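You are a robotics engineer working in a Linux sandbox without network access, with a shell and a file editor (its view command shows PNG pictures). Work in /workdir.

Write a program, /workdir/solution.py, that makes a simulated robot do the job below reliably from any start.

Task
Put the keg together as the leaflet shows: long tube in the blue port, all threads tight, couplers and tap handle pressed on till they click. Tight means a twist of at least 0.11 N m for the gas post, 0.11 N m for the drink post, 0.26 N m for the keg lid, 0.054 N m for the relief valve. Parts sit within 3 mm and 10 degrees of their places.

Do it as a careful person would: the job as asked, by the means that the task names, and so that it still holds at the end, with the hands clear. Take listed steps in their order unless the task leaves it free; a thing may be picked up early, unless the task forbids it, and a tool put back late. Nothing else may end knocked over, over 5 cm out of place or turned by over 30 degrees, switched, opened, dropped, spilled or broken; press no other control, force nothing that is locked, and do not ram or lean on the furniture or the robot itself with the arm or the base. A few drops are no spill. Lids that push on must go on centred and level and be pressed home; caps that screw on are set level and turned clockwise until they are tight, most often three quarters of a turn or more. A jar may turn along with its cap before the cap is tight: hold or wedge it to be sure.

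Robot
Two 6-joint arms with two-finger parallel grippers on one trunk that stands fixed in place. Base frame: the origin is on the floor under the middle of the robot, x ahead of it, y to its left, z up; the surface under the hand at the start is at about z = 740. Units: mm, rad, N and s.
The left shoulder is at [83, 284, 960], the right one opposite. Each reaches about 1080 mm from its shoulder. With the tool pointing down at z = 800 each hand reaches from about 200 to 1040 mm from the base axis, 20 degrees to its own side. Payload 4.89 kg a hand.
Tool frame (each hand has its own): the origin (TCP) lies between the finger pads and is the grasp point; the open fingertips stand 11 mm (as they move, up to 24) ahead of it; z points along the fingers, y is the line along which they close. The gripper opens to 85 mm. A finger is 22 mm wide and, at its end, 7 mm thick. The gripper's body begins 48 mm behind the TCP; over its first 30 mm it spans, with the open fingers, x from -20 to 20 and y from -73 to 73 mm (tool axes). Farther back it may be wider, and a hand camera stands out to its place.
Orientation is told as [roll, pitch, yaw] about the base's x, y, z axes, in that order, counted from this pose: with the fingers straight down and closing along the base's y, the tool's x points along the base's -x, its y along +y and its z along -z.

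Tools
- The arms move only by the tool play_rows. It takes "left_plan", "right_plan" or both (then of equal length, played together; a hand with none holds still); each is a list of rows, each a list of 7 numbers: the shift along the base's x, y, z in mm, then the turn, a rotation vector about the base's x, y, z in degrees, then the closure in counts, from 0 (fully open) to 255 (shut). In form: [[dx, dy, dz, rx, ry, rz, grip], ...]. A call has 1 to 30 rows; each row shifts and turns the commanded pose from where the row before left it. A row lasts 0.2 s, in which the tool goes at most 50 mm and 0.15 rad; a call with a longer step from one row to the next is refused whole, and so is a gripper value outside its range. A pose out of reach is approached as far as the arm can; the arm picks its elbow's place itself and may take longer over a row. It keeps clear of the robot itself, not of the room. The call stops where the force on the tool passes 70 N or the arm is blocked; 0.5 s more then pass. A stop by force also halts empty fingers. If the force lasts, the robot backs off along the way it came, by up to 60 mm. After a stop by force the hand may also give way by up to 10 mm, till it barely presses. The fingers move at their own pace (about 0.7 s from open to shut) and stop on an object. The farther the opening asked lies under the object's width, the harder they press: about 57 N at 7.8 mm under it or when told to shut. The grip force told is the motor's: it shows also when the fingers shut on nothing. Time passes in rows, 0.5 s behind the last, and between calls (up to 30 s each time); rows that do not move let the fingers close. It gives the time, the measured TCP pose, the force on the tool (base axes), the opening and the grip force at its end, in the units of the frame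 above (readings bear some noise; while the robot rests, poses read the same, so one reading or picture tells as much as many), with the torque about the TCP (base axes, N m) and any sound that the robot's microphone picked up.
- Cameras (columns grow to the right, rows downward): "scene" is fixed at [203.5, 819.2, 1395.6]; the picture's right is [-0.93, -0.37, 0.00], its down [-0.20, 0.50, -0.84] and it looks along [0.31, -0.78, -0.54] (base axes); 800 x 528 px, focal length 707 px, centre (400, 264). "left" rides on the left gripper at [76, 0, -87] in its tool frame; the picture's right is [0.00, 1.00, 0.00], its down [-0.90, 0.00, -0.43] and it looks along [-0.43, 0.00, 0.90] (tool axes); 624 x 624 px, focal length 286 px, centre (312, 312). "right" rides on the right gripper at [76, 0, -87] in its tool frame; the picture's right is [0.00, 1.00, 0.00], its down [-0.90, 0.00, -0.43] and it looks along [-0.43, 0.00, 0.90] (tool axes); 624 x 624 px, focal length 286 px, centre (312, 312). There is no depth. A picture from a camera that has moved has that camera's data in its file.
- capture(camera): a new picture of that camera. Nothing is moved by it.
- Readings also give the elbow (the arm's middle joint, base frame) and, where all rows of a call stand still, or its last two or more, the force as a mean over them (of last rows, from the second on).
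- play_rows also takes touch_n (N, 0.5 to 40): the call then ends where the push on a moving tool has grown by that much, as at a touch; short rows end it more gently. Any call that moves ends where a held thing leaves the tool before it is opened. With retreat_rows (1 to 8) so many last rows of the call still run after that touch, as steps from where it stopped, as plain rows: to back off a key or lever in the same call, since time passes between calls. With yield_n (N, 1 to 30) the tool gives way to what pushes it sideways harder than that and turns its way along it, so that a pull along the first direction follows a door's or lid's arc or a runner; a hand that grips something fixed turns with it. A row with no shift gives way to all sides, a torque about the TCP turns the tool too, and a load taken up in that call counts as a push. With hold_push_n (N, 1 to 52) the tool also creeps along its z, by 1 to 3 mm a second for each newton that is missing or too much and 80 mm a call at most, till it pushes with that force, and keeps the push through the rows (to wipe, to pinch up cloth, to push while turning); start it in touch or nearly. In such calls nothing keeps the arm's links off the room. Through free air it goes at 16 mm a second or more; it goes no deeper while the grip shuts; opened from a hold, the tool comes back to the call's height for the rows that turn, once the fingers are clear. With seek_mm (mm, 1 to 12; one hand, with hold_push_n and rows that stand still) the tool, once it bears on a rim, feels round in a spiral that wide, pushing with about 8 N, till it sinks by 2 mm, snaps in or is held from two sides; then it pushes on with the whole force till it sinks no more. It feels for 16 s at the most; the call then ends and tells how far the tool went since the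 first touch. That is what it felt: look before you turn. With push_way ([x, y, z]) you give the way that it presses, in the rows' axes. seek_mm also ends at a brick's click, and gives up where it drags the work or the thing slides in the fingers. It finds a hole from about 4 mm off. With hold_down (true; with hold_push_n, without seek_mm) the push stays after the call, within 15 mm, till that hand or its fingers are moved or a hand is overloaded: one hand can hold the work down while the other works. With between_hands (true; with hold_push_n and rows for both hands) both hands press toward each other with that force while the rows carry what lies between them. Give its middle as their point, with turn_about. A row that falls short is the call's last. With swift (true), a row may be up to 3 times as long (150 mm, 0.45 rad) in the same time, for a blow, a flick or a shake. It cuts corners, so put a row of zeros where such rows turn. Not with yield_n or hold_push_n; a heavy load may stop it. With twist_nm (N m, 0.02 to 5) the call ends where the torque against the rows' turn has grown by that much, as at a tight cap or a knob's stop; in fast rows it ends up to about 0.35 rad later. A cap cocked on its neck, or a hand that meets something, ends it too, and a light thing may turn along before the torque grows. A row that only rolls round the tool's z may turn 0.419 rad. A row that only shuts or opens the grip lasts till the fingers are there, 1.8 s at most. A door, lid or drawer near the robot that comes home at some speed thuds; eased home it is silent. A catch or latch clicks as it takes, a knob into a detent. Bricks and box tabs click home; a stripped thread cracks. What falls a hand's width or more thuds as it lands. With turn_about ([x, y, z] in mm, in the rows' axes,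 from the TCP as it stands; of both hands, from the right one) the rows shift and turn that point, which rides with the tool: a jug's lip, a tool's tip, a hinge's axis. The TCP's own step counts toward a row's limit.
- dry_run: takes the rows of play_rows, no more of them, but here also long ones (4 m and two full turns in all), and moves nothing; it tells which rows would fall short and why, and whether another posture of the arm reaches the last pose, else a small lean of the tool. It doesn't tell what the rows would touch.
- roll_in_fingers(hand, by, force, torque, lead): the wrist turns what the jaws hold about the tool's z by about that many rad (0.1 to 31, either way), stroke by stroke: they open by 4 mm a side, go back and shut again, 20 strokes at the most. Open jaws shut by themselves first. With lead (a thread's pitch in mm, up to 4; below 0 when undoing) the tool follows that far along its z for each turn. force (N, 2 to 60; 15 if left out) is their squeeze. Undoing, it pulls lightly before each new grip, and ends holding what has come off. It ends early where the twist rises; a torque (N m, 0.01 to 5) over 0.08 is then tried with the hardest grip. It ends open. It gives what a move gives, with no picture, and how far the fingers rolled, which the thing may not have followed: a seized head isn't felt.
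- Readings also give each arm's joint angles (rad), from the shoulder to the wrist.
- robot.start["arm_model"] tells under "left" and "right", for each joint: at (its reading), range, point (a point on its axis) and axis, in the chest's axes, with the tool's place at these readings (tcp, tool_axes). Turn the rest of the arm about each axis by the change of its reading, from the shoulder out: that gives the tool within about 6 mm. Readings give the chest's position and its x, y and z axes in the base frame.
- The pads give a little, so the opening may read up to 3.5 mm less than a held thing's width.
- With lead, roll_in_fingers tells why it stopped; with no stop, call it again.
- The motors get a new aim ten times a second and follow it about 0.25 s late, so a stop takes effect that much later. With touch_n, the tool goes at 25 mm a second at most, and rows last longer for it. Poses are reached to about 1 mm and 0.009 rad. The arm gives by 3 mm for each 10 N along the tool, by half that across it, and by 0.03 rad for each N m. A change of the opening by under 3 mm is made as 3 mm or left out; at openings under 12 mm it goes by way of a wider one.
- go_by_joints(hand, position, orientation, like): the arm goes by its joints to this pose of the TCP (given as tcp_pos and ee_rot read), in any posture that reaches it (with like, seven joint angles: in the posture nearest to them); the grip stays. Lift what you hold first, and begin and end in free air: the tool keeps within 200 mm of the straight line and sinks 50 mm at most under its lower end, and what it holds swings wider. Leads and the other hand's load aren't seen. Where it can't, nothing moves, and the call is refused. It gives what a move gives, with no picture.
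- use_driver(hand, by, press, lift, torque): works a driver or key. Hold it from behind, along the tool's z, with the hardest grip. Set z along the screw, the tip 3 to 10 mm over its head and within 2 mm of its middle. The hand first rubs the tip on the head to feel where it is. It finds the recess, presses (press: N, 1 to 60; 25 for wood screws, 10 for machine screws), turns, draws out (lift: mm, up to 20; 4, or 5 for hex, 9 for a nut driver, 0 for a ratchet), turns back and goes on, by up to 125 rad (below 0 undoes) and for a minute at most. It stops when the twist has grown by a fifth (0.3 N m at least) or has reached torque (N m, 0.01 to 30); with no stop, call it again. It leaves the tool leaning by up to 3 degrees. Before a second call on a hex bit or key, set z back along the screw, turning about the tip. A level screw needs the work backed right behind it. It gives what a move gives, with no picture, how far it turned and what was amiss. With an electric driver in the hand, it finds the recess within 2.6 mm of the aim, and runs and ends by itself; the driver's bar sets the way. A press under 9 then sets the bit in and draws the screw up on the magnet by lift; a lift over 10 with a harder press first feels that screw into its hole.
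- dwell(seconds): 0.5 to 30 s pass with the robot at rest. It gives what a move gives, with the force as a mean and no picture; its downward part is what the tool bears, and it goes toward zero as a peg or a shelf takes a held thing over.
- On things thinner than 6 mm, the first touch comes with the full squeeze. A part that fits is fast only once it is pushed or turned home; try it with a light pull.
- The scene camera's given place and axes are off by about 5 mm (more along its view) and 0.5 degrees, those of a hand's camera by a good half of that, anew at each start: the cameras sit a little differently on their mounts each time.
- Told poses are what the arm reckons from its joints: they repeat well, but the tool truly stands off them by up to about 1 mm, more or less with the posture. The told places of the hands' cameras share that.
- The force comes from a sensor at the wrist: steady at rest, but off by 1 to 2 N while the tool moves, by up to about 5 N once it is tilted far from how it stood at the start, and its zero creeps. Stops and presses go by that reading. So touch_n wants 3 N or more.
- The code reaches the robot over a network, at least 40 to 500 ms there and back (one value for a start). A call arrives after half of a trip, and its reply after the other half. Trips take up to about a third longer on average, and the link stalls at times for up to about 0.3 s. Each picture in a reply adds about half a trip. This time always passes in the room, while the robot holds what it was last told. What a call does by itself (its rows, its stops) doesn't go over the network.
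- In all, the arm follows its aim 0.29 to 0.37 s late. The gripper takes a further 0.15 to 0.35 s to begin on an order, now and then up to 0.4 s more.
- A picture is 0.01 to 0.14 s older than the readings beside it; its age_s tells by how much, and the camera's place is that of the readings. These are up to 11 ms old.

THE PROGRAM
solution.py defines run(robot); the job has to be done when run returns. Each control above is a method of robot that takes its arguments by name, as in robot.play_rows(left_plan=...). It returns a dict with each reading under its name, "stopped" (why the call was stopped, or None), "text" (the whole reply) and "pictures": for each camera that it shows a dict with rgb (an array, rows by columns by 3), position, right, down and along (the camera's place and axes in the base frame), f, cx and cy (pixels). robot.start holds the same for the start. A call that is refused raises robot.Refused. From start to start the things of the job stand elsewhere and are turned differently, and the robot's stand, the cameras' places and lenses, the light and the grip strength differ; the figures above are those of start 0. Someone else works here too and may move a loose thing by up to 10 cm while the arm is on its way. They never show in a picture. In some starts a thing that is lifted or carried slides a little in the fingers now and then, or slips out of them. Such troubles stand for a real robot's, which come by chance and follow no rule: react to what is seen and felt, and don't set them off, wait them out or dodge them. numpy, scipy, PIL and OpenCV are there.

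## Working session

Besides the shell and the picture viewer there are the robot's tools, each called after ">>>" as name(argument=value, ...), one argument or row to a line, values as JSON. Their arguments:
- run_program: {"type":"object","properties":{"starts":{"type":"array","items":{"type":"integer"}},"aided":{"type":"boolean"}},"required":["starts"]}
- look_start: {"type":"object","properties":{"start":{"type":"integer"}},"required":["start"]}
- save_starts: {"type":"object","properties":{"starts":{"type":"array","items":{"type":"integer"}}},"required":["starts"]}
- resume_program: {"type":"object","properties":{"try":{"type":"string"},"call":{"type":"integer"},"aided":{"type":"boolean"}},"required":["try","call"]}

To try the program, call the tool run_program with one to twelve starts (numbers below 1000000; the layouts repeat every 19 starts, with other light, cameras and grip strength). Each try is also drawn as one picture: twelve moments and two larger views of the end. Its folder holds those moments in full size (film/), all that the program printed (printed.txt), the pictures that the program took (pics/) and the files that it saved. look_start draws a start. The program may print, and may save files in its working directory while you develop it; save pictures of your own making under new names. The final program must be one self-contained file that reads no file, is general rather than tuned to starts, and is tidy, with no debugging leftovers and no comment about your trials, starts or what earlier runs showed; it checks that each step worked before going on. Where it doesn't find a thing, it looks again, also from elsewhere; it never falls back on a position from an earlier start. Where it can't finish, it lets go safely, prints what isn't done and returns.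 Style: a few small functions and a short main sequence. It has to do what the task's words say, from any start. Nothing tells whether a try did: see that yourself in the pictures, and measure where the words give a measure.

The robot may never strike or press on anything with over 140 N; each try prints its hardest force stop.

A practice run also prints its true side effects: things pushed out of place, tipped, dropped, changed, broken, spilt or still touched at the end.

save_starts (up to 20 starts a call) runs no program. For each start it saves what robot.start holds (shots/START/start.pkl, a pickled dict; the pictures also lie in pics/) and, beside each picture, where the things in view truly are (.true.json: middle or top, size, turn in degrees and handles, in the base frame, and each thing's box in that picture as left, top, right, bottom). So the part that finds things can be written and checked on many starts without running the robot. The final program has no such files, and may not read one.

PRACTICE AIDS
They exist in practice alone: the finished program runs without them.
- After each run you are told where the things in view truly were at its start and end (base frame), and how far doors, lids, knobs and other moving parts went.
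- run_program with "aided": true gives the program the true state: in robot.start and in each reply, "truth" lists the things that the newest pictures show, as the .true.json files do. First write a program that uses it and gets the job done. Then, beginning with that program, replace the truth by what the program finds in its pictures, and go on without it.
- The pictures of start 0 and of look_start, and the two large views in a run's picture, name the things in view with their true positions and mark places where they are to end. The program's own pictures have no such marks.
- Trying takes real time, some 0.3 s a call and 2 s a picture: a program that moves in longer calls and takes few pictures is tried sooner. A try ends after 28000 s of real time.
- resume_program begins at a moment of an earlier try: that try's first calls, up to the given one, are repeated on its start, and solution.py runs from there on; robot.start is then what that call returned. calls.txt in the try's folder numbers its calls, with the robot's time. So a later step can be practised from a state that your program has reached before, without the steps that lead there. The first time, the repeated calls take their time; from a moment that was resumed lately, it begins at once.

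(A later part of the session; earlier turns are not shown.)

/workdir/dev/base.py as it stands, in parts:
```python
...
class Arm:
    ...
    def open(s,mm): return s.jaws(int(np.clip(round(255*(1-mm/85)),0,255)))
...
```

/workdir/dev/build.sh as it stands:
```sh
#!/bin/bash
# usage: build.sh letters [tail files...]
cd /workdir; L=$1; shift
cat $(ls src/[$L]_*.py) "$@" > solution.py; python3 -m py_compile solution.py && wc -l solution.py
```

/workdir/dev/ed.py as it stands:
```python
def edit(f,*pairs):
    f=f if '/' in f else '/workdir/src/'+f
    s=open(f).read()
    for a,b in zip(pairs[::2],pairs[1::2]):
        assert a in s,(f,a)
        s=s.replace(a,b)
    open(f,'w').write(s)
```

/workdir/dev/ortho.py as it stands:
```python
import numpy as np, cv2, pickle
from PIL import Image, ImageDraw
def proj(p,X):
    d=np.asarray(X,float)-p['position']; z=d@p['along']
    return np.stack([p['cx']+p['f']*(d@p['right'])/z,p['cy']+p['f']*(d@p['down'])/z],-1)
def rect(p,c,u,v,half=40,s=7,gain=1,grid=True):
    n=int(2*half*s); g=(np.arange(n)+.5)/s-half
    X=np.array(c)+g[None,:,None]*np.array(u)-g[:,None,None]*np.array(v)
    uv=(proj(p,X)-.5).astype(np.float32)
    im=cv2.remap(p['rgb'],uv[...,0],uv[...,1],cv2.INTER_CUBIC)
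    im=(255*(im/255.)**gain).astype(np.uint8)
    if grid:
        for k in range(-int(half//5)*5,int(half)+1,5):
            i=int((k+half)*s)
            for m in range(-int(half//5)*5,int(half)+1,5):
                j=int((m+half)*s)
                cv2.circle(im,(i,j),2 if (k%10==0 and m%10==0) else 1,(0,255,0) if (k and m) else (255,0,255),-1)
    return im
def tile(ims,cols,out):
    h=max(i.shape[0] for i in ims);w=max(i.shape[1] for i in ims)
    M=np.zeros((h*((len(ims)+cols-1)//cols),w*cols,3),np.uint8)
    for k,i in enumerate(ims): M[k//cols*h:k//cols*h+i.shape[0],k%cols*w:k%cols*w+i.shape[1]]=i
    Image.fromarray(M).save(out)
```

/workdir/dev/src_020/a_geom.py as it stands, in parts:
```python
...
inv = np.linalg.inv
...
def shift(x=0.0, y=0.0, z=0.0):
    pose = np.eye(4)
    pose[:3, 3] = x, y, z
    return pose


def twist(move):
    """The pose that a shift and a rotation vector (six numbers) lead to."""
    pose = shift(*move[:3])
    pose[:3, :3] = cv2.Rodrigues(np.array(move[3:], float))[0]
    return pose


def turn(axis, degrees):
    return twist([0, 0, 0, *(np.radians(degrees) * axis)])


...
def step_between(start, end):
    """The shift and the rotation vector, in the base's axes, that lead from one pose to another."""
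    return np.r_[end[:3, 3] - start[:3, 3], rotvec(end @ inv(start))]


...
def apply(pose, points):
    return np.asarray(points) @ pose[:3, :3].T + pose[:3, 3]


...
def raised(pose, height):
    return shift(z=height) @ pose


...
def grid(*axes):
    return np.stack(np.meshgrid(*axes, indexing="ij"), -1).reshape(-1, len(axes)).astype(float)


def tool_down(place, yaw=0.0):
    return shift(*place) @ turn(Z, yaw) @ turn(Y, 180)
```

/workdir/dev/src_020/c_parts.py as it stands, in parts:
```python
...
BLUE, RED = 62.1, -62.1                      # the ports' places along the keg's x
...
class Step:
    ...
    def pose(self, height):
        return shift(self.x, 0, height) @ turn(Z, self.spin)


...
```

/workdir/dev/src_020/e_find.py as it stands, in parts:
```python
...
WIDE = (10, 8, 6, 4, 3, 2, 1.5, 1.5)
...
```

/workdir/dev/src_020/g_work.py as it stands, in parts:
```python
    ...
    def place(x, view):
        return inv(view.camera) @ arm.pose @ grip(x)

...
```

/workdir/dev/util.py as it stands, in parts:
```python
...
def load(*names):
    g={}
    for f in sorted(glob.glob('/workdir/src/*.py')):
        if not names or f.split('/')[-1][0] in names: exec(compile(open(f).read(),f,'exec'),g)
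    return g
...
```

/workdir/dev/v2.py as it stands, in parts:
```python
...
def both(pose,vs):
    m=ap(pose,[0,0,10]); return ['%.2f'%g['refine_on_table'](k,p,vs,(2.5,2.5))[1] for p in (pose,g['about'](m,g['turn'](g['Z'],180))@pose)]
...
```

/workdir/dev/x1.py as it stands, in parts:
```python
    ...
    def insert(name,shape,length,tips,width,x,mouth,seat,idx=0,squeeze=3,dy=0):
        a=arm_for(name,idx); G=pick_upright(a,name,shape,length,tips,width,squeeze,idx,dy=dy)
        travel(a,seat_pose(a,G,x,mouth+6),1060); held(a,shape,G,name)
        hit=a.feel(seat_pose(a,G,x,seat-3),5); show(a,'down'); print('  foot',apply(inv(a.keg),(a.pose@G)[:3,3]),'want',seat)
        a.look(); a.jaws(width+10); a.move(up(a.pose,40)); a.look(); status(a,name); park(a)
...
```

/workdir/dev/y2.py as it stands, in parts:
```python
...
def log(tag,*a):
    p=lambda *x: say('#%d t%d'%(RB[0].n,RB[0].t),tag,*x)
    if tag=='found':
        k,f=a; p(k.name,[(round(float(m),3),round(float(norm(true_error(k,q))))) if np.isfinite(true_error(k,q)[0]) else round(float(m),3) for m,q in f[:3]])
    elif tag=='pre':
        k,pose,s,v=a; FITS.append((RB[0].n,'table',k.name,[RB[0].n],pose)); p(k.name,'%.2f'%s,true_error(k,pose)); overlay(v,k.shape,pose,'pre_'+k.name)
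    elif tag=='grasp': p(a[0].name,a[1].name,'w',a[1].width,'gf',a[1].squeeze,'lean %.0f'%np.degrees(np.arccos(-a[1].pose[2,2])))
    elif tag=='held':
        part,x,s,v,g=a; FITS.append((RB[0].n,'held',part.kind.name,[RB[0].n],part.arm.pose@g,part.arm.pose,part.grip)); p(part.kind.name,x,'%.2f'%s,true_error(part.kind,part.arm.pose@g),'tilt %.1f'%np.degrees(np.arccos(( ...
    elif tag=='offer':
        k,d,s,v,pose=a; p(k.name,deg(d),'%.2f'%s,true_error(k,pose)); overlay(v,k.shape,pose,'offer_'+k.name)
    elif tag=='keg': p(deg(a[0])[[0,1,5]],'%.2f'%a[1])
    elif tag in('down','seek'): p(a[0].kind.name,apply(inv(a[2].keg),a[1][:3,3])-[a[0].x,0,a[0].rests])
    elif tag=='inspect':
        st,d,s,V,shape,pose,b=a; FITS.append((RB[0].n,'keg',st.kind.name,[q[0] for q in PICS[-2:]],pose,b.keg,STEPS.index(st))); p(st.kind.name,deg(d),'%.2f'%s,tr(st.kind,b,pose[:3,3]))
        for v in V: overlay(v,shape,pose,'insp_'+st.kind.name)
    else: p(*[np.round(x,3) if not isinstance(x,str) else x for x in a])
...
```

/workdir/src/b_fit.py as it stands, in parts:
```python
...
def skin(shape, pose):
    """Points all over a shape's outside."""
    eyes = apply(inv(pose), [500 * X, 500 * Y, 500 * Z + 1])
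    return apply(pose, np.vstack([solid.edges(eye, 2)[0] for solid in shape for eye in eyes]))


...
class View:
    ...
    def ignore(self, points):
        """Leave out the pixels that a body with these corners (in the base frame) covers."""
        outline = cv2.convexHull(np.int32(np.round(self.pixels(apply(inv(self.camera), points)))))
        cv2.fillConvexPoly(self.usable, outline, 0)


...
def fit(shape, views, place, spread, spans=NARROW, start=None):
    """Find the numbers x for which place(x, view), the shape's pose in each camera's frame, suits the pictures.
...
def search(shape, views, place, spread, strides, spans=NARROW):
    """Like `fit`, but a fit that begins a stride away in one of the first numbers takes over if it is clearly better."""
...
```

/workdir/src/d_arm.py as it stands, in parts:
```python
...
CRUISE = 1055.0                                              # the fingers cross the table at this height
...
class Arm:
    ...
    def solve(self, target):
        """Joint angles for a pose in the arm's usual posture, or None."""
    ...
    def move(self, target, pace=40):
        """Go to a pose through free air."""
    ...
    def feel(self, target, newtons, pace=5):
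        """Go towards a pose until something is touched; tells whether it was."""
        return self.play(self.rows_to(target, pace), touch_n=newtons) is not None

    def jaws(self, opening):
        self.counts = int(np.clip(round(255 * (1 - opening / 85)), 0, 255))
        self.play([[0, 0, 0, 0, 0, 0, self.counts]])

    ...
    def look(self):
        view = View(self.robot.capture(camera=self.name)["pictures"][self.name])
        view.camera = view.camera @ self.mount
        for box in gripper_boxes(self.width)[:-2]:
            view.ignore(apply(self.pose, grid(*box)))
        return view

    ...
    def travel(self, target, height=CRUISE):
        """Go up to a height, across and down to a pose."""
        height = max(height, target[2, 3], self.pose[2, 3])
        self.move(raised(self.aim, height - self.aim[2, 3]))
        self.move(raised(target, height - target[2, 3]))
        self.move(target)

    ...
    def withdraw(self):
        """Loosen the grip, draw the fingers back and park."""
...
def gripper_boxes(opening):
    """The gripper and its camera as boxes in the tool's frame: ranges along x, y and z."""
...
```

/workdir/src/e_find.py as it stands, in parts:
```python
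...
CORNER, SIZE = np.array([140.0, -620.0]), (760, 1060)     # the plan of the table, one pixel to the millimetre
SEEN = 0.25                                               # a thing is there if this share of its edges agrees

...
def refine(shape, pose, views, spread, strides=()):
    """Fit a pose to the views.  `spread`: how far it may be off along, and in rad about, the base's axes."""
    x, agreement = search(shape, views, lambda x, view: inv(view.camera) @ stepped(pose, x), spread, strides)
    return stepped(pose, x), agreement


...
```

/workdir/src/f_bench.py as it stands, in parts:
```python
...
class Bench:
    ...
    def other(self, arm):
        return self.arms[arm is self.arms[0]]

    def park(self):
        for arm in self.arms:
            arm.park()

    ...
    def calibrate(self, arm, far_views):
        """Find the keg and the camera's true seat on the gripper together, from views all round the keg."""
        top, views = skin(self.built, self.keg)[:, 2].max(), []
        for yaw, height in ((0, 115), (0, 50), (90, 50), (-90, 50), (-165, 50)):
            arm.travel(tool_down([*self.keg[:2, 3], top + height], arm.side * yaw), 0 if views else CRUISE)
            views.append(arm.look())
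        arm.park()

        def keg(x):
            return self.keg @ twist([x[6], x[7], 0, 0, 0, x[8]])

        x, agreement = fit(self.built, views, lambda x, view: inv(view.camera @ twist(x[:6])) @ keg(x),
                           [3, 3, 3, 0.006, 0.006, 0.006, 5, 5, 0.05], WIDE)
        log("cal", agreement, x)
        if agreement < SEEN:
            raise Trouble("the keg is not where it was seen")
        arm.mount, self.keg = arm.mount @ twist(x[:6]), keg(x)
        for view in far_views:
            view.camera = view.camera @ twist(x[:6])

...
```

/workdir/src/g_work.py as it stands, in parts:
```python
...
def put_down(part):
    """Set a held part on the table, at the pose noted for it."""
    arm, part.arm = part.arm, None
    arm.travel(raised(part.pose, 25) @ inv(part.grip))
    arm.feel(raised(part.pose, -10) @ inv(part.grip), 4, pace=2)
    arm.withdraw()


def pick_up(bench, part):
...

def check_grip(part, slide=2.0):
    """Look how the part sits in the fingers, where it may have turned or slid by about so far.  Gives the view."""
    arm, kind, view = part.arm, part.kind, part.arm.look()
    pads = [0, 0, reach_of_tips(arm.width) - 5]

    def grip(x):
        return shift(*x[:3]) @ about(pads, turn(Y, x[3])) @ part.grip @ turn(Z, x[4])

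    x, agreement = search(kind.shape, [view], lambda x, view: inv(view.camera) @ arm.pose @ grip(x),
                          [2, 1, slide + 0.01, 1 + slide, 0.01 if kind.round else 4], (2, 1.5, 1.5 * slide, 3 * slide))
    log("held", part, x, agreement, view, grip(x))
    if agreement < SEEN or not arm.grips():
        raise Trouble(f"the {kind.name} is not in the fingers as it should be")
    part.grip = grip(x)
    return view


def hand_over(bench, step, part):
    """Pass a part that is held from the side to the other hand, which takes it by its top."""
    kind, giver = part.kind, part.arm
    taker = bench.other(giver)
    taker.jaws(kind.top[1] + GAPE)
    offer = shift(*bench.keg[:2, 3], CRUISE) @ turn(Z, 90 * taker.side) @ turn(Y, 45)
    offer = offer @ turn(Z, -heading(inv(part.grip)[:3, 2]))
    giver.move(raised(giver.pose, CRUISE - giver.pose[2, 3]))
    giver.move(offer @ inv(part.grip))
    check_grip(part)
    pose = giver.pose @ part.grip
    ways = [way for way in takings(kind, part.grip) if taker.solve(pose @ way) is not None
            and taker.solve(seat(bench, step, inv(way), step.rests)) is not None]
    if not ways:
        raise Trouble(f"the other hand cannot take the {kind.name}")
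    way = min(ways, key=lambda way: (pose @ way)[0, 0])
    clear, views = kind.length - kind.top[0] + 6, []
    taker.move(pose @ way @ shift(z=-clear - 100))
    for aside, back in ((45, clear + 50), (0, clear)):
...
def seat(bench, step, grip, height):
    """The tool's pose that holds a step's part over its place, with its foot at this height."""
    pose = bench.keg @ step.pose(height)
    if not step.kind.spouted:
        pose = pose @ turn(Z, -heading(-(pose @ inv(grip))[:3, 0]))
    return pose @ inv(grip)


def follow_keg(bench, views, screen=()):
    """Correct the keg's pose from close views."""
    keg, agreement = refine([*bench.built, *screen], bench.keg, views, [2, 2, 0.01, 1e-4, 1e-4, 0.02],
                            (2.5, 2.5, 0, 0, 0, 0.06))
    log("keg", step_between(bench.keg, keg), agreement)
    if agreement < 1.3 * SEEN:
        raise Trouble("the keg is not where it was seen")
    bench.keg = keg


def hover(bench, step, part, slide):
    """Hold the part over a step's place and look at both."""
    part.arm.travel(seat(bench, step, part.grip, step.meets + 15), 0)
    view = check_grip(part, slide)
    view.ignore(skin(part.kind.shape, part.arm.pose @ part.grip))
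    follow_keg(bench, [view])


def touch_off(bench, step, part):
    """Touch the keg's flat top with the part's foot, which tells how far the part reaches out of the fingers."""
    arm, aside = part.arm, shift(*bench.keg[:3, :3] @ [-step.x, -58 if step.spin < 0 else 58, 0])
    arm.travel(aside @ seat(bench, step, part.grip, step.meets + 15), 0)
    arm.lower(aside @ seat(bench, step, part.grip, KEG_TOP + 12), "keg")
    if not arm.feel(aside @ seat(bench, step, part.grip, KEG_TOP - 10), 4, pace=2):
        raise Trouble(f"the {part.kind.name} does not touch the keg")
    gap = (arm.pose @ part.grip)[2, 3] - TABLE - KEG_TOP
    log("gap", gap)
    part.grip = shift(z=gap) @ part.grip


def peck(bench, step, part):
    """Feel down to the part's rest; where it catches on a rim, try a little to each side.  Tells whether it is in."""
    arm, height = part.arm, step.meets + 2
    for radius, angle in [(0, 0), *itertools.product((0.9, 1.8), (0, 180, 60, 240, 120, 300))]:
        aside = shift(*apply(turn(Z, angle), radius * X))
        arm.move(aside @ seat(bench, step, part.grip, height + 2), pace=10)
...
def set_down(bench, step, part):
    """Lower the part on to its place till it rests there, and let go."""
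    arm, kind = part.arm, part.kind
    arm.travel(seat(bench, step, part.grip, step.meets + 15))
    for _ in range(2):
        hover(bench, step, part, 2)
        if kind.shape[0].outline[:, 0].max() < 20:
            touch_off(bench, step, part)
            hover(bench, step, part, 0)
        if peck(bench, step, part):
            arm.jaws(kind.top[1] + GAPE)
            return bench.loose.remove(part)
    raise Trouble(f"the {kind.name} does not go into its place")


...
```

```bash
cd /workdir; cat dev/y5.py | head -50; cat dev/util.py dev/mont.py; ls runs | tail -20; df -h . | tail -1
```

```text
def run(robot):
    robot=Spy(robot); arm=Arm(robot,'right'); arm.counts=49
    def st(tag):
        robot.capture(camera='scene'); print(tag,'keg',TRUTH['small keg'][0]['centre'],TRUTH['small keg'][0]['yaw'],'lid',TRUTH['keg lid'][0]['foot_top_z'],TRUTH['keg lid'][0]['yaw'])
    st('start'); p0=arm.pose.copy()
    for _ in range(4):
        r=arm.read(robot.roll_in_fingers(hand='right',by=20,force=25,torque=0.08,lead=3)); print([l for l in r['text'].split('\n') if 'rolled' in l or 'stopped' in l]); st('roll')
        if r['stopped']: break
    arm.jaws(69); arm.move(raised(p0,-9)); slack=arm.read(robot.dwell(seconds=.5))['right_moment'][2]; f0=arm.force.copy()
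    arm.jaws(0); print('shut',arm.force-f0,arm.torque-slack)
    arm.play([[0,0,-1.5,0,0,0,255]]*2+[[0,0,0,0,0,0,255]]*3); print('down',arm.force-f0,arm.torque-slack)
    out=[]
    for i in range(30):
        arm.play([[0,0,0,0,0,-1.5,255]]+[[0,0,0,0,0,0,255]]*3); out.append((round(arm.torque-slack,2),round(arm.force[2]-f0[2])))
        if arm.torque-slack>.5: break
    print(out); arm.jaws(69); st('end')
import sys,pickle,glob,json,time
sys.path.insert(0,'/workdir/dev')
from ortho import tile,rect
import numpy as np
np.set_printoptions(precision=2,suppress=True,linewidth=160)
def load(*names):
    g={}
    for f in sorted(glob.glob('/workdir/src/*.py')):
        if not names or f.split('/')[-1][0] in names: exec(compile(open(f).read(),f,'exec'),g)
    return g
def overlay(g,view,shape,pose,half=60,s=4,gain=.7,centre=None):
    import cv2
    pts,t=g['visible_edges'](shape,g['inv'](pose)[:3,3],2.5*np.linalg.norm(pose[:3,3])/view.focal)
    uv=view.pixels(g['apply'](pose,pts)); c=(uv.min(0)+uv.max(0))/2 if centre is None else np.array(centre)
    M=np.array([[s,0,half*s-c[0]*s],[0,s,half*s-c[1]*s]],float)
    im=cv2.warpAffine(view.rgb,M,(2*half*s,2*half*s),flags=cv2.INTER_CUBIC)
    im=(255*(im/255.)**gain).astype(np.uint8)
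    ok=g['sample'](view.usable,uv[None])[0]>0
    for p,k in zip(uv,ok): cv2.circle(im,tuple(np.round((p-c+half)*s).astype(int)),1,(0,255,0) if k else (255,0,255),-1)
    return im
def datasets(): return sorted(glob.glob('/workdir/runs/00[89]_*/data.pkl'))
def dataset(g,f,calib=True):
    import os
    D,T=pickle.load(open(f,'rb')); V=[]
    for d in D:
        v=g['View'](d[2]); v.tool=g['shift'](*d[3]); v.tool[:3,:3]=d[4]; v.tag,v.hand=d[:2]; v.usable=g['beside_the_gripper'](v,d[5]); V.append(v)
    if calib:
        c=f.replace('data.pkl','cal.pkl')
        if not os.path.exists(c):
            k=[t for t in T if t['name']=='small keg'][0]; K=g['shift'](*k['centre'][:2],740)@g['turn'](g['Z'],k['yaw']); out={}
            for n in('left','right'):
                place=lambda x,v: g['inv'](v.camera@g['twist'](x[:6]))@K@g['twist']([x[6],x[7],0,0,0,x[8]])
                x,s=g['fit'](g['KEG'],[v for v in V if v.hand==n and v.tag=='keg'],place,[3,3,3,.006,.006,.006,5,5,.05],spans=(12,10,8,6,4,3,2,1.5,1.5))
                out[n]=g['twist'](x[:6])
            pickle.dump(out,open(c,'wb'))
        cal=pickle.load(open(c,'rb'))
        for v in V: v.camera=v.camera@cal[v.hand]
    return V,T
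def replay(g,f):
    """survey views of a y1 data file, calibrated (cached)"""
    import os
    P,T,S=pickle.load(open(f,'rb'))
    class Rb: start=S
    arms={n:g['Arm'](Rb,n) for n in('left','right')}; V={n:[] for n in arms}
    for n,cam,pic,rd in P:
        a=arms[cam]; v=g['View'](pic); M=np.eye(4); M[:3,:3]=g['Rotation'].from_matrix(np.array([[0,1,0],[-.9,0,-.43],[-.43,0,.9]]).T).as_matrix(); M[:3,3]=76,0,-87; a.pose=v.tool=v.camera@np.linalg.inv(M); v.hand=cam
        for box in g['gripper_boxes'](a.width)[:-2]: v.ignore(g['apply'](a.pose,g['grid'](*box)))
        V[cam].append(v)
    c=f.replace('data.pkl','cal.pkl')
    if not os.path.exists(c):
        k=T['small keg'][0]; K=g['shift'](*k['centre'][:2],740)@g['turn'](g['Z'],k['yaw']); out={}
        for n in V:
            place=lambda x,v: g['inv'](v.camera@g['twist'](x[:6]))@K@g['twist']([x[6],x[7],0,0,0,x[8]])
            x,s=g['fit'](g['KEG'],V[n][-5:],place,[3,3,3,.006,.006,.006,5,5,.05],g['WIDE'])
            out[n]=g['twist'](x[:6]),K@g['twist']([x[6],x[7],0,0,0,x[8]])
        pickle.dump(out,open(c,'wb'))
    cal=pickle.load(open(c,'rb')); far=[]
    for n in V:
        arms[n].mount,arms[n].keg=cal[n]
        for v in V[n]: v.camera=v.camera@cal[n][0]
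        far+=[g['study'](v) for v in V[n][:-5]]
    for v in far: v.ignore(g['skin'](g['KEG'][:1],cal['left'][1]))
    return far,T,arms
def shots(g,run,mounts=None):
    """all views of a y2 run by call number; calibrated from the first survey"""
    import os
    f=f'/workdir/runs/{run}/data.pkl'; P,T,S=pickle.load(open(f,'rb')); V={}
    M=np.eye(4); M[:3,:3]=g['Rotation'].from_matrix(np.array([[0,1,0],[-.9,0,-.43],[-.43,0,.9]]).T).as_matrix(); M[:3,3]=76,0,-87
    for n,cam,pic,rd in P:
        v=g['View'](pic); v.tool=v.camera@np.linalg.inv(M); v.hand=cam; v.n=n; v.width=rd.get('width',40) if isinstance(rd,dict) else rd; V[n]=v
        for box in g['gripper_boxes'](v.width)[:-2]: v.ignore(g['apply'](v.tool,g['grid'](*box)))
    L=list(V.values()); c=f.replace('data.pkl','cal.pkl')
    if not os.path.exists(c):
        out={}; K=g['find_keg']([g['study'](v) for v in L[:20]])
        for n,vs in (('left',L[20:25]),('right',L[25:30])):
            place=lambda x,v: g['inv'](v.camera@g['twist'](x[:6]))@K@g['twist']([x[6],x[7],0,0,0,x[8]])
            x,s=g['fit'](g['KEG'],vs,place,[3,3,3,.006,.006,.006,5,5,.05],g['WIDE'])
            out[n]=g['twist'](x[:6]),K@g['twist']([x[6],x[7],0,0,0,x[8]])
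        pickle.dump(out,open(c,'wb'))
    cal=pickle.load(open(c,'rb'))
    for v in L: v.camera=v.camera@cal[v.hand][0]
    return V,T,cal
import sys,glob
from PIL import Image, ImageDraw
# usage: mont out cols scale rot files...
out,cols,sc,rot=sys.argv[1],int(sys.argv[2]),float(sys.argv[3]),int(sys.argv[4])
fs=sys.argv[5:]
ims=[]
for f in fs:
    crop=None
    if ':' in f:
        f,c=f.split(':'); crop=tuple(int(x) for x in c.split(','))
    im=Image.open(f).convert('RGB')
    if crop: im=im.crop(crop)
    im=im.rotate(rot,expand=True); im=im.resize((int(im.width*sc),int(im.height*sc)),Image.LANCZOS)
    ImageDraw.Draw(im).text((3,3),f.split('/')[-1],fill=(255,0,255)); ims.append(im)
w=max(i.width for i in ims);h=max(i.height for i in ims)
M=Image.new('RGB',(w*cols,h*((len(ims)+cols-1)//cols)))
for k,i in enumerate(ims): M.paste(i,(k%cols*w,k//cols*h))
M.save(out)
021_start41
021_start6
022_start6
023_start6
024_start39
024_start40
024_start41
024_start42
024_start43
024_start47
024_start50
024_start51
024_start52
024_start53
024_start54
024_start55
025_start39
025_start40
025_start41
025_start55
/dev/vda        252G  8.1G   74G  10% /
```

```bash
cd /workdir; cat runs/025_start39/log.txt | head -80; echo; cat runs/025_start40/log.txt | cut -c1-200 | head -70
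```

```text
#83 t127 cal 0.523 [ 0.   -0.83 -2.16  0.    0.    0.    1.83 -0.16 -0.02]
#101 t158 cal 0.573 [ 1.86 -0.1  -6.    0.01 -0.   -0.    1.34 -1.27  0.01]
#101 t158 found lid [(0.342, 2), (0.015, 177), (0.014, 200)]
#101 t158 found gas coupler [(0.101, 3), (0.08, 13), (0.018, 613)]
#101 t158 found tap coupler [(0.142, 11), (0.103, 32), (0.019, 510)]
#101 t158 found gas post [(0.05, 2), (0.015, 390), (0.011, 833)]
#101 t158 found tap handle [(0.166, 1), (0.03, 373), (0.025, 466)]
#101 t158 found drink post [(0.059, 3), (0.026, 2), (0.009, 616)]
#101 t158 found relief valve [(0.08, 4), (0.035, 523), (0.018, 518)]
#101 t158 found long tube [(0.14, 1), (0.058, 385), (0.017, 191)]
#101 t158 found short tube [(0.328, 2), (0.028, 112), (0.018, 446)]
#101 t158 found gasket [(0.284, 2), (0.008, 427), (0.008, 331)]
#101 t158 found poppet [(0.18, 1), (0.15, 1), (0.018, 597)]
   #102 dry_run every row is in reach
#102 t158 choice long tube left 21.5 7 14 [8.02 0.01]
#107 t196 pre long tube 0.49 [-0.94  0.23 -0.36]
#109 t200 pre long tube 0.47 [-0.98  0.18 -0.38]
#111 t203 pre long tube 0.47 [-0.88  0.06 -0.38]
#113 t205 pre long tube 0.47 [-1.1  -0.37 -0.4 ]
#114 t206 grasp long tube left w 14.0 gf 26.9 lean 8
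#128 t224 held long tube [-2.07  0.34 -0.65 -0.69  0.  ] 0.55 [-2.56 -0.26 -0.47] tilt 0.7 T [301.0, -53.0, 966.0] z[156. 295.] tilt 1 yaw 34.0
#128 t224 keg [ 1.61 -0.93 -0.5 ] 0.55
#132 t232 gap 0.951
#135 t234 held long tube [-0.47 -0.03 -0.    0.14  0.  ] 0.54 [-3.86  0.02  0.25] tilt 0.4 T [300.0, -54.0, 966.0] z[156. 296.] tilt 2 yaw 35.0
#135 t234 keg [ 0.07 -0.37  0.02] 0.54
#139 t240 down long tube [ -0.72   0.58 128.03]
#143 t244 down long tube [ -1.08  -0.83 127.94]
#145 t246 down long tube [  0.13   0.53 127.93]
#147 t249 down long tube [ -0.82  -0.42 128.03]
#151 t253 down long tube [  1.46   0.21 127.94]
#154 t257 down long tube [  0.01  -0.67 127.83]
#158 t261 down long tube [ -0.08   1.5  127.94]
#161 t265 down long tube [ -2.3    0.2  127.74]
#164 t268 down long tube [  2.03  -0.02 127.84]
#166 t270 down long tube [ -1.04  -1.36 127.64]
#170 t275 down long tube [  1.45   1.32 127.94]
#172 t277 down long tube [  0.99  -0.86 127.74]
#176 t282 down long tube [ -2.22   1.9  127.74]
#181 t286 held long tube [0.18 0.74 0.22 0.65 0.  ] 0.42 [-4.41  0.3   1.05] tilt 0.8 T [299.0, -53.0, 967.0] z[157. 297.] tilt 3 yaw 35.0
#181 t286 keg [-0.26  0.19 -0.01] 0.53
#186 t294 gap -0.794
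#194 t301 held long tube [0.34 0.03 0.   0.17 0.  ] 0.41 [-3.97 -0.58 -0.13] tilt 0.2 T [299.0, -55.0, 966.0] z[157. 296.] tilt 2 yaw 35.0
#194 t301 keg [ 0.32 -0.15  0.05] 0.54
#197 t306 down long tube [ -0.58  -0.   128.13]
#200 t309 down long tube [ -0.94   0.92 128.23]
#204 t314 down long tube [  0.68  -0.94 128.34]
#207 t317 down long tube [ -0.27   0.19 128.03]
#209 t320 down long tube [  0.62   0.74 128.03]
#211 t322 down long tube [  0.78  -0.99 128.04]
#215 t327 down long tube [ -0.74   0.59 127.94]
#218 t330 down long tube [ -1.61   0.36 128.03]
#220 t332 down long tube [  2.2   -0.57 128.14]
#222 t335 down long tube [ -1.96  -1.23 128.03]
#225 t338 down long tube [  0.89   1.3  128.04]
#227 t341 down long tube [  0.52  -1.98 127.94]
#231 t345 down long tube [ -0.17   2.59 128.03]
#231 t345 trouble the long tube does not go into its place
#237 t356 trouble the left arm fell short of its goal
#338 t505 cal 0.529 [-0.12 -0.28  0.16 -0.    0.   -0.   -1.14  0.06 -0.02]
#352 t532 cal 0.562 [-0.26  0.17 -0.01  0.    0.    0.    1.43 -1.4   0.01]
#352 t532 found lid [(0.353, 2), (0.018, 208), (0.011, 176)]
#352 t532 found gas coupler [(0.083, 3), (0.066, 13), (0.018, 669)]
#352 t532 found tap coupler [(0.138, 12), (0.102, 32), (0.019, 341)]
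#352 t532 found gas post [(0.077, 1), (0.016, 390), (0.011, 642)]
#352 t532 found tap handle [(0.165, 2), (0.027, 372), (0.025, 463)]
#352 t532 found drink post [(0.062, 3), (0.021, 2), (0.013, 139)]
#352 t532 found relief valve [(0.082, 5), (0.025, 522), (0.024, 518)]
#352 t532 found long tube [(0.047, 374), (0.039, 312), (0.037, 356)]
#352 t532 found short tube [(0.295, 1), (0.041, 110), (0.029, 318)]
#352 t532 found gasket [(0.32, 2), (0.01, 437), (0.008, 427)]
#352 t532 found poppet [(0.226, 1), (0.163, 2), (0.02, 278)]
   #353 dry_run every row is in reach
#353 t532 choice long tube right 0.0 12 14 [-0.01 -0.  ]
#358 t570 pre long tube 0.04 [332.54 163.82 -51.29]
#358 t570 trouble the long tube is not where it was seen
#446 t701 cal 0.527 [ 0.52  0.52  0.01  0.   -0.   -0.   -1.04  1.04 -0.02]
#462 t730 cal 0.574 [ 0.24 -0.34  0.   -0.   -0.   -0.    1.46 -1.39  0.01]
#462 t730 found lid [(0.337, 2), (0.02, 208), (0.014, 176)]
#462 t730 found gas coupler [(0.101, 3), (0.077, 12), (0.019, 616)]
#462 t730 found tap coupler [(0.131, 11), (0.097, 32), (0.022, 341)]

#85 t132 cal 0.464 [ 2.48 -0.55 -1.78 -0.    0.01  0.   -2.88 -3.13 -0.  ]
#106 t167 cal 0.543 [ 1.57 -2.17 -1.97  0.   -0.   -0.    0.44  0.69 -0.  ]
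#106 t167 found lid [(0.259, 0), (0.014, 123), (0.011, 119)]
#106 t167 found gas coupler [(0.111, 6), (0.092, 10), (0.024, 325)]
#106 t167 found tap coupler [(0.119, 6), (0.083, 34), (0.013, 267)]
#106 t167 found gas post [(0.07, 2), (0.019, 381), (0.013, 372)]
#106 t167 found tap handle [(0.194, 2), (0.034, 378), (0.022, 493)]
#106 t167 found drink post [(0.055, 2), (0.007, 237), (0.007, 485)]
#106 t167 found relief valve [(0.088, 3), (0.031, 288), (0.021, 225)]
#106 t167 found long tube [(0.13, 1), (0.038, 197), (0.016, 187)]
#106 t167 found short tube [(0.381, 1), (0.021, 171), (0.019, 507)]
#106 t167 found gasket [(0.264, 0), (0.006, 592), (0.006, 188)]
#106 t167 found poppet [(0.198, 1), (0.179, 1), (0.021, 668)]
   #108 dry_run every row is in reach
#108 t198 choice long tube left 0.0 12 14 [-0.03  0.01]
#116 t208 pre long tube 0.39 [ 0.69  0.36 -0.27]
#118 t212 pre long tube 0.39 [ 0.33  0.46 -0.29]
#120 t215 pre long tube 0.38 [ 0.56  0.46 -0.28]
#122 t217 pre long tube 0.39 [ 0.09  0.43 -0.31]
#123 t218 grasp long tube left w 14.4 gf 34.9 lean 0
#129 t225 held long tube [-0.3  -0.56  0.67  0.18  0.  ] 0.51 [-0.27  0.15  1.36] tilt 0.2 T [509.0, -146.0, 967.0] z[157. 296.] tilt 0 yaw -94.0
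#129 t225 keg [-0.82  0.64  0.17] 0.42
#134 t234 gap -0.666
#138 t237 held long tube [ 0.66  0.34  0.   -0.03  0.  ] 0.51 [-0.11  0.31 -0.1 ] tilt 0.1 T [507.0, -144.0, 966.0] z[157. 296.] tilt 0 yaw -94.0
#138 t237 keg [ 0.02 -0.03  0.06] 0.41
#142 t255 down long tube [-0.32 -0.03  0.3 ]
#151 t265 keg [-0.08 -0.12  0.05] 0.39
#151 t265 inspect long tube [-0.02  0.06 -1.06 -0.39 -0.04  0.  ] 0.45 T [61.9  1.2] z[ 13. 152.] tilt 0 yaw -94.0
   #156 dry_run every row is in reach
#156 t276 choice short tube right 5.0 12 14 [-0. -0.]
#162 t287 pre short tube 0.56 [-0.75  0.48  0.71]
#164 t291 pre short tube 0.56 [-1.06  0.4   0.7 ]
#166 t293 pre short tube 0.48 [-1.25  0.77  0.7 ]
#168 t295 pre short tube 0.48 [-0.89  0.58  0.71]
#169 t297 grasp short tube right w 14.1 gf 31.9 lean 0
#180 t315 held short tube [-1.57  0.18  0.49 -0.35  0.  ] 0.52 [-0.99  0.05  0.97] tilt 0.6 T [504.0, -21.0, 926.0] z[157. 214.] tilt 1 yaw -100.0
#180 t315 keg [ 0.83 -0.56 -0.32] 0.47
#183 t322 gap -0.65
#191 t329 held short tube [ 0.1  -0.03  0.    0.27  0.  ] 0.50 [-0.49  0.15 -0.24] tilt 0.5 T [504.0, -21.0, 925.0] z[157. 214.] tilt 1 yaw -101.0
#191 t329 keg [ 0.17  0.21 -0.03] 0.48
#194 t339 down short tube [-0.17  0.19 -0.1 ]
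#205 t351 keg [ 0.08 -0.49  0.08] 0.44
#205 t351 inspect short tube [-0.23 -0.13  0.75  0.05 -0.03  0.  ] 0.44 T [-63.   -0.7] z[ 95. 152.] tilt 0 yaw -101.0
   #209 dry_run every row is in reach
#209 t360 choice poppet left 0.0 12 8.6 [0.01 0.01]
#215 t369 pre poppet 0.38 [-0.18  0.47 -0.7 ]
#217 t373 pre poppet 0.49 [ 0.29  0.68 -0.69]
#219 t375 pre poppet 0.43 [ 0.27  0.67 -0.69]
#221 t377 pre poppet 0.47 [ 0.23  0.75 -0.7 ]
#222 t379 grasp poppet left w 9.3 gf 43.0 lean 0
#228 t387 held poppet [ 0.05 -0.35 -0.01  0.04 -0.  ] 0.38 [ 0.35 -0.15 -0.01] tilt 0.0 T [509.0, -147.0, 921.0] z[168. 195.] tilt 0 yaw -4.0
#228 t387 keg [-1.12  0.93  0.32] 0.39
#233 t397 gap -0.337
#236 t399 held poppet [ 0.08  0.06  0.   -0.01 -0.  ] 0.39 [0.11 0.37 0.05] tilt 0.1 T [508.0, -145.0, 921.0] z[167. 194.] tilt 0 yaw -4.0
#236 t399 keg [0.05 0.04 0.11] 0.38
#238 t404 down poppet [ 0.13 -0.48  0.3 ]
#244 t411 keg [ 0.06 -0.   -0.24] 0.39
#244 t411 inspect poppet [-0.01  0.14  0.27  0.55  0.14  0.  ] 0.44 T [62.   0.2] z[143. 170.] tilt 0 yaw -4.0
   #252 dry_run every row is in reach
#252 t425 choice poppet left 0.0 12 8.6 [-0.01 -0.  ]
#257 t434 pre poppet 0.42 [ 0.25  0.49 -0.72]
#259 t438 pre poppet 0.38 [ 0.79  0.41 -0.72]
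#261 t441 pre poppet 0.42 [ 0.77  0.34 -0.73]
#263 t443 pre poppet 0.42 [ 0.49  0.57 -0.74]
#264 t445 grasp poppet left w 9.3 gf 41.1 lean 0
#269 t451 held poppet [ 0.06 -0.42  0.4  -0.87  0.  ] 0.45 [ 0.21 -0.08 -0.13] tilt 0.8 T [504.0, -22.0, 920.0] z[167. 194.] tilt 1 yaw 152.0
#269 t451 keg [ 0.  -0.2 -0.3] 0.42
#273 t459 gap -0.51
#276 t462 held poppet [-0.02 -0.07  0.   -0.11  0.  ] 0.48 [ 0.14  0.19 -0.75] tilt 0.1 T [504.0, -21.0, 920.0] z[167. 194.] tilt 1 yaw 152.0
#276 t462 keg [ 0.29 -0.18 -0.04] 0.41
```

```bash
cd /workdir/dev; cp -r ../src src_025; cat > /tmp/e.py <<'EOF'
from ed import edit
edit('f_bench.py',
'''        x, agreement = fit(self.built, views, lambda x, view: inv(view.camera @ twist(x[:6])) @ keg(x),
                           [3, 3, 3, 0.006, 0.006, 0.006, 5, 5, 0.05], WIDE)
        log("cal", agreement, x)
        if agreement < SEEN:''',
'''        x, agreement = search(self.built, views, lambda x, view: inv(view.camera @ twist(x[:6])) @ keg(x),
                              [3, 3, 3, 0.006, 0.006, 0.006, 5, 5, 0.05], (3, 3, 4, 0, 0, 0, 3, 3, 0.05), WIDE)
        log("cal", agreement, x)
        if agreement < KEG_SEEN:''')
edit('e_find.py',
'''SEEN = 0.25                                               # a thing is there if this share of its edges agrees''',
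'''SEEN, KEG_SEEN = 0.25, 0.33                               # a thing is there if this share of its edges agrees''')
edit('g_work.py',
'''    arm, part.arm = part.arm, None
    arm.travel(raised(part.pose, 25) @ inv(part.grip))
    arm.feel(raised(part.pose, -10) @ inv(part.grip), 4, pace=2)
    arm.withdraw()
''','''    arm = part.arm
    arm.travel(raised(part.pose, 45) @ inv(part.grip))
    arm.feel(raised(part.pose, -10) @ inv(part.grip), 4, pace=2)
    part.arm = None
    arm.withdraw()
''',
'''def check_grip(part, slide=2.0):
    """Look how the part sits in the fingers, where it may have turned or slid by about so far.  Gives the view."""
    arm, kind, view = part.arm, part.kind, part.arm.look()
''','''def check_grip(part, views, slide=2.0):
    """See how the part sits in the fingers, where it may have turned or slid by about so far."""
    arm, kind = part.arm, part.kind
''',
'''search(kind.shape, [view], lambda x, view: inv(view.camera) @ arm.pose @ grip(x),''','''search(kind.shape, views, lambda x, view: inv(view.camera) @ arm.pose @ grip(x),''',
'''    log("held", part, x, agreement, view, grip(x))''','''    log("held", part, x, agreement, views[-1], grip(x))''',
'''    part.grip = grip(x)
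    return view
''','''    part.grip = grip(x)
''',
'''    check_grip(part)
''','''    check_grip(part, [giver.look()])
''',
'''1.3 * SEEN''','KEG_SEEN',
'''    """Hold the part over a step's place and look at both."""
    part.arm.travel(seat(bench, step, part.grip, step.meets + 15), 0)
    view = check_grip(part, slide)
    view.ignore(skin(part.kind.shape, part.arm.pose @ part.grip))
    follow_keg(bench, [view])
''','''    """Hold the part over a step's place and look at both."""
    part.arm.travel(seat(bench, step, part.grip, step.meets + 15), 0)
    view = part.arm.look()
    check_grip(part, [view], slide)
    view.ignore(skin(part.kind.shape, part.arm.pose @ part.grip))
    follow_keg(bench, [view])


def plumb(bench, step, part):
    """Set a hanging tube upright over its place.  The other hand looks from the side, with the keg as its measure."""
    arm, helper = part.arm, bench.other(part.arm)
    helper.jaws(85)
    helper.travel(tool_down([arm.pose[0, 3], arm.pose[1, 3] + 135 * helper.side, CRUISE], -90 * helper.side) @ turn(Y, -40))
    for slide in (2, 1):
        view = helper.look()
        for box in gripper_boxes(arm.width):
            view.ignore(apply(arm.pose, grid(*box)))
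        keg, agreement = refine(bench.built, bench.keg, [view], [2, 2, 1, 1e-4, 1e-4, 0.01], (2.5, 2.5))
        log("side", step_between(bench.keg, keg), agreement)
        view.camera = bench.keg @ inv(keg) @ view.camera
        check_grip(part, [arm.look(), view], slide)
        arm.move(seat(bench, step, part.grip, step.meets + 15))
    helper.park()
''',
'''        if kind.shape[0].outline[:, 0].max() < 20:
''','''        if kind.top[0] > 40:
            plumb(bench, step, part)
        elif kind.shape[0].outline[:, 0].max() < 20:
''')
EOF
python3 /tmp/e.py; ./build.sh a-g dev/y_common.py dev/y2.py
cat > /tmp/k.py <<'EOF'
import sys; sys.path.insert(0,'/workdir/dev')
from util import *
g=load(); globals().update(g)
import os
for d in sorted(glob.glob('/workdir/shots/*'),key=lambda d:int(d.split('/')[-1])):
    S=pickle.load(open(d+'/start.pkl','rb'))
    class Rb: start=S
    arms=[Arm(Rb,n) for n in('left','right')]
    T={}
    for f in glob.glob(d+'/pics/*.true.json')+glob.glob(d+'/*.true.json'):
        j=json.load(open(f)); j=j.get('things',j) if isinstance(j,dict) else j
        for t in j: T[t['name']]=t
    k=T['small keg']; K=shift(*k['centre'][:2],740)@turn(Z,k['yaw'])
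    out=[]
    for x in (BLUE,RED):
        p=apply(K,[x,0,0])
        for h in arms:
            j=h.solve(tool_down([p[0],p[1]+135*h.side,CRUISE],-90*h.side)@turn(Y,-40)); out.append(j is not None)
    print(d.split('/')[-1],k['centre'][:2],k['yaw'],out)
EOF
python3 /tmp/k.py
```

```text
1239 solution.py
0 [465.0, -10.0] -91.0 [True, True, True, True]
1 [364.0, -51.0] -177.0 [True, True, True, True]
2 [506.0, -83.0] -88.0 [True, True, True, True]
3 [504.0, -28.0] -86.0 [True, True, True, True]
4 [493.0, 67.0] 85.0 [True, True, True, True]
5 [528.0, -95.0] -94.0 [True, True, True, True]
6 [536.0, -117.0] -83.0 [True, True, True, True]
7 [504.0, 20.0] -89.0 [True, True, True, True]
8 [417.0, -15.0] -82.0 [True, True, True, True]
9 [455.0, -45.0] -90.0 [True, True, True, True]
10 [487.0, -36.0] -90.0 [True, True, True, True]
11 [443.0, 78.0] -80.0 [True, True, True, True]
12 [477.0, 23.0] -87.0 [True, True, True, True]
13 [433.0, 59.0] -83.0 [True, True, True, True]
14 [441.0, -11.0] -87.0 [True, True, True, True]
15 [568.0, 8.0] -92.0 [True, True, True, True]
16 [405.0, -45.0] -90.0 [True, True, True, True]
17 [365.0, 77.0] -101.0 [True, True, True, True]
18 [396.0, 71.0] -89.0 [True, True, True, True]Traceback (most recent call last):
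  File "/tmp/e.py", line 1, in <module>
    from ed import edit
ModuleNotFoundError: No module named 'ed'
```

```bash
cd /workdir/dev; PYTHONPATH=. python3 /tmp/e.py; ./build.sh a-g dev/y_common.py dev/y2.py; cat >> y2.py <<'EOF'
EOF
sed -i "s/elif tag=='keg': p(deg(a\[0\])\[\[0,1,5\]\],'%.2f'%a\[1\])/elif tag in('keg','side'): p(deg(a[0])[[0,1,2,5] if tag=='side' else [0,1,5]],'%.2f'%a[1])/" y2.py; ./build.sh a-g dev/y_common.py dev/y2.py
```

```text
1259 solution.py
1259 solution.py
```

>>> run_program(
  starts=[39,55,4,5],
  aided=true,
)

```text
start 39: the program ran to its end; ended at 2527 s after 1303 calls; force stops 0; side effects: none; picture: runs/026_start39/film.png
truly, at the start (base frame, mm): small keg middle [364.0, -51.0, 813.0], turned -177.0 degrees; short gas tube middle [200.0, -58.0, 769.0], turned 83.0 degrees; sprung poppet middle [339.0, 226.0, 753.0], turned -45.0 degrees; long dip tube middle [513.0, 162.0, 813.0], turned -72.0 degrees; neck gasket middle [549.0, -268.0, 745.0], turned 34.0 degrees; gas post middle [230.0, 196.0, 751.0], turned -68.0 degrees; gas coupler middle [559.0, 19.0, 753.0], turned 99.0 degrees; drink post middle [262.0, 96.0, 751.0], turned -161.0 degrees; tap coupler middle [405.0, -263.0, 750.0], turned -83.0 degrees; keg lid middle [547.0, -179.0, 755.0], turned -79.0 degrees; relief valve middle [549.0, -75.0, 750.0], turned -58.0 degrees; tap handle middle [235.0, -200.0, 750.0], turned 172.0 degrees; end panel middle [450.0, -386.0, 844.0], turned -90.0 degrees; end panel middle [450.0, -422.0, 844.0], turned -90.0 degrees; tube rack middle [443.0, 140.0, 757.0], turned -72.0 degrees; keg leaflet middle [732.0, -125.0, 873.0], turned -87.0 degrees
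truly, at the end (base frame, mm): small keg middle [364.0, -49.0, 813.0], turned -177.0 degrees; gas post middle [426.0, -46.0, 890.0], turned 91.0 degrees; gas coupler middle [426.0, -53.0, 918.0], turned -178.0 degrees; drink post middle [302.0, -52.0, 890.0], turned 98.0 degrees; tap coupler middle [301.0, -35.0, 924.0], turned -179.0 degrees; keg lid middle [364.0, -49.0, 889.0], turned -85.0 degrees; relief valve middle [364.0, -49.0, 908.0], turned -93.0 degrees; tap handle middle [302.0, -52.0, 967.0], turned -111.0 degrees; end panel middle [450.0, -422.0, 844.0], turned -90.0 degrees; end panel middle [450.0, -386.0, 844.0], turned -90.0 degrees; side slat middle [390.0, -494.0, 771.0], turned 0.0 degrees; side slat middle [390.0, -458.0, 771.0], turned 0.0 degrees; handle knob middle [500.0, -595.0, 750.0], turned -90.0 degrees; small flask middle [280.0, 545.0, 781.0], turned -90.0 degrees; carrier base middle [395.0, -655.0, 746.0], turned -90.0 degrees; short divider middle [328.0, -422.0, 771.0], turned -90.0 degrees
Trouble: the left arm was stopped: stopped in row 2 (left hand): the held thing left the tool; the commanded pose is now the measured one
Trouble: the lid does not get tight
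The keg is put together.

start 55: the program ran to its end; ended at 2144 s after 1144 calls; force stops 0; side effects: none; picture: runs/026_start55/film.png
truly, at the start (base frame, mm): small keg middle [365.0, 77.0, 813.0], turned -100.0 degrees; short gas tube middle [281.0, 290.0, 769.0], turned 143.0 degrees; sprung poppet middle [213.0, 30.0, 753.0], turned -28.0 degrees; long dip tube middle [506.0, 286.0, 813.0], turned -89.0 degrees; sprung poppet middle [293.0, -51.0, 753.0], turned 160.0 degrees; neck gasket middle [554.0, 185.0, 745.0], turned 63.0 degrees; gas post middle [225.0, 127.0, 751.0], turned 5.0 degrees; gas coupler middle [409.0, -169.0, 753.0], turned 180.0 degrees; drink post middle [245.0, 234.0, 751.0], turned -61.0 degrees; tap coupler middle [542.0, -13.0, 750.0], turned -15.0 degrees; keg lid middle [554.0, -115.0, 755.0], turned -35.0 degrees; relief valve middle [560.0, 93.0, 750.0], turned -157.0 degrees; tap handle middle [373.0, -109.0, 750.0], turned 176.0 degrees; end panel middle [450.0, -236.0, 844.0], turned -90.0 degrees; tube rack middle [433.0, 284.0, 757.0], turned -89.0 degrees; end panel middle [450.0, -272.0, 844.0], turned -90.0 degrees
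truly, at the end (base frame, mm): small keg middle [364.0, 77.0, 813.0], turned -101.0 degrees; gas post middle [376.0, 138.0, 890.0], turned 99.0 degrees; gas coupler middle [383.0, 137.0, 918.0], turned -99.0 degrees; drink post middle [353.0, 17.0, 890.0], turned 94.0 degrees; tap coupler middle [335.0, 17.0, 924.0], turned -91.0 degrees; keg lid middle [364.0, 77.0, 889.0], turned -39.0 degrees; relief valve middle [364.0, 77.0, 908.0], turned 90.0 degrees; tap handle middle [353.0, 17.0, 967.0], turned 159.0 degrees; enamel tray middle [460.0, 555.0, 750.0], turned -90.0 degrees; carrier base middle [395.0, -505.0, 746.0], turned -90.0 degrees; carrying handle middle [276.0, -505.0, 761.0], turned 0.0 degrees; handle knob middle [500.0, -445.0, 750.0], turned -90.0 degrees; small sieve middle [280.0, 527.0, 748.0], turned -90.0 degrees; handle rest middle [275.0, -505.0, 749.0], turned -90.0 degrees; wooden lid middle [280.0, 445.0, 754.0], turned -90.0 degrees; side slat middle [390.0, -344.0, 771.0], turned 0.0 degrees
Trouble: the right arm was stopped: stopped in row 4 (right hand): the held thing left the tool; the commanded pose is now the measured one
The keg is put together.

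start 4: the program ran to its end; ended at 2194 s after 1147 calls; force stops 0; side effects: none; picture: runs/026_start4/film.png
truly, at the start (base frame, mm): small keg middle [493.0, 67.0, 813.0], turned 85.0 degrees; short gas tube middle [636.0, 60.0, 769.0], turned -139.0 degrees; sprung poppet middle [524.0, 283.0, 753.0], turned -78.0 degrees; long dip tube middle [533.0, 200.0, 813.0], turned -94.0 degrees; sprung poppet middle [763.0, 118.0, 753.0], turned -72.0 degrees; neck gasket middle [414.0, -88.0, 745.0], turned 175.0 degrees; gas post middle [709.0, 139.0, 751.0], turned -158.0 degrees; gas coupler middle [540.0, -234.0, 753.0], turned -139.0 degrees; drink post middle [650.0, 296.0, 751.0], turned 149.0 degrees; tap coupler middle [425.0, -175.0, 750.0], turned -169.0 degrees; keg lid middle [621.0, -112.0, 755.0], turned 33.0 degrees; relief valve middle [611.0, -192.0, 750.0], turned 96.0 degrees; tap handle middle [521.0, -124.0, 750.0], turned -27.0 degrees; end panel middle [600.0, -322.0, 844.0], turned -90.0 degrees; end panel middle [600.0, -286.0, 844.0], turned -90.0 degrees; side slat middle [540.0, -358.0, 771.0], turned 0.0 degrees
truly, at the end (base frame, mm): small keg middle [492.0, 67.0, 813.0], turned 74.0 degrees; gas coupler middle [469.0, 11.0, 918.0], turned 64.0 degrees; drink post middle [509.0, 127.0, 890.0], turned 89.0 degrees; tap coupler middle [526.0, 122.0, 924.0], turned 73.0 degrees; keg lid middle [492.0, 67.0, 889.0], turned 0.0 degrees; relief valve middle [492.0, 67.0, 908.0], turned 89.0 degrees; tap handle middle [509.0, 127.0, 967.0], turned -92.0 degrees; flask funnel middle [430.0, 560.0, 768.0], turned -90.0 degrees; carrying handle middle [426.0, -555.0, 761.0], turned 0.0 degrees; small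 flask middle [430.0, 645.0, 781.0], turned -90.0 degrees; handle rest middle [425.0, -555.0, 749.0], turned -90.0 degrees; small sieve middle [430.0, 477.0, 748.0], turned -90.0 degrees; carrier base middle [545.0, -555.0, 746.0], turned -90.0 degrees; wooden lid middle [430.0, 395.0, 754.0], turned -90.0 degrees; side slat middle [540.0, -394.0, 771.0], turned 0.0 degrees; side slat middle [540.0, -358.0, 771.0], turned 0.0 degrees
Trouble: the keg is not where it was seen
The keg is put together.

start 5: the program ran to its end; ended at 3492 s after 1853 calls; force stops 0; side effects: none; picture: runs/026_start5/film.png
truly, at the start (base frame, mm): small keg middle [528.0, -95.0, 813.0], turned -94.0 degrees; short gas tube middle [319.0, 23.0, 769.0], turned 72.0 degrees; sprung poppet middle [623.0, 94.0, 753.0], turned -39.0 degrees; long dip tube middle [544.0, 82.0, 813.0], turned -102.0 degrees; sprung poppet middle [596.0, 132.0, 753.0], turned 167.0 degrees; neck gasket middle [420.0, -244.0, 745.0], turned -8.0 degrees; gas post middle [533.0, 188.0, 751.0], turned 113.0 degrees; gas coupler middle [334.0, -127.0, 753.0], turned -131.0 degrees; drink post middle [334.0, 69.0, 751.0], turned 152.0 degrees; tap coupler middle [651.0, -261.0, 750.0], turned 147.0 degrees; keg lid middle [458.0, -334.0, 755.0], turned -23.0 degrees; relief valve middle [610.0, -358.0, 750.0], turned -89.0 degrees; tap handle middle [351.0, -303.0, 750.0], turned -9.0 degrees; end panel middle [550.0, -436.0, 844.0], turned -90.0 degrees; end panel middle [550.0, -472.0, 844.0], turned -90.0 degrees; short divider middle [428.0, -436.0, 771.0], turned -90.0 degrees
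truly, at the end (base frame, mm): small keg middle [528.0, -96.0, 813.0], turned -94.0 degrees; gas post middle [532.0, -34.0, 890.0], turned 97.0 degrees; gas coupler middle [539.0, -36.0, 918.0], turned -106.0 degrees; drink post middle [524.0, -157.0, 890.0], turned 98.0 degrees; tap coupler middle [506.0, -156.0, 924.0], turned -94.0 degrees; keg lid middle [528.0, -96.0, 889.0], turned -29.0 degrees; relief valve middle [528.0, -96.0, 908.0], turned -94.0 degrees; tap handle middle [399.0, 9.0, 766.0], turned -80.0 degrees; end panel middle [550.0, -472.0, 844.0], turned -90.0 degrees; end panel middle [550.0, -436.0, 844.0], turned -90.0 degrees; side slat middle [490.0, -544.0, 771.0], turned 0.0 degrees; short divider middle [428.0, -472.0, 771.0], turned -90.0 degrees; side slat middle [490.0, -508.0, 771.0], turned 0.0 degrees; short divider middle [428.0, -436.0, 771.0], turned -90.0 degrees; grooved rack middle [490.0, -490.0, 751.0], turned -90.0 degrees; carrying handle middle [376.0, -705.0, 761.0], turned 0.0 degrees
Trouble: the tap handle is not in the fingers as it should be
Trouble: the tap handle is not where it was seen
Trouble: the tap handle is not where it was seen
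Trouble: the tap handle is not where it was seen
Trouble: the tap handle is not where it was seen
Trouble: the tap handle is not where it was seen
Trouble: the tap handle is not where it was seen
Trouble: the tap handle is not where it was seen
Not done: tap handle
```

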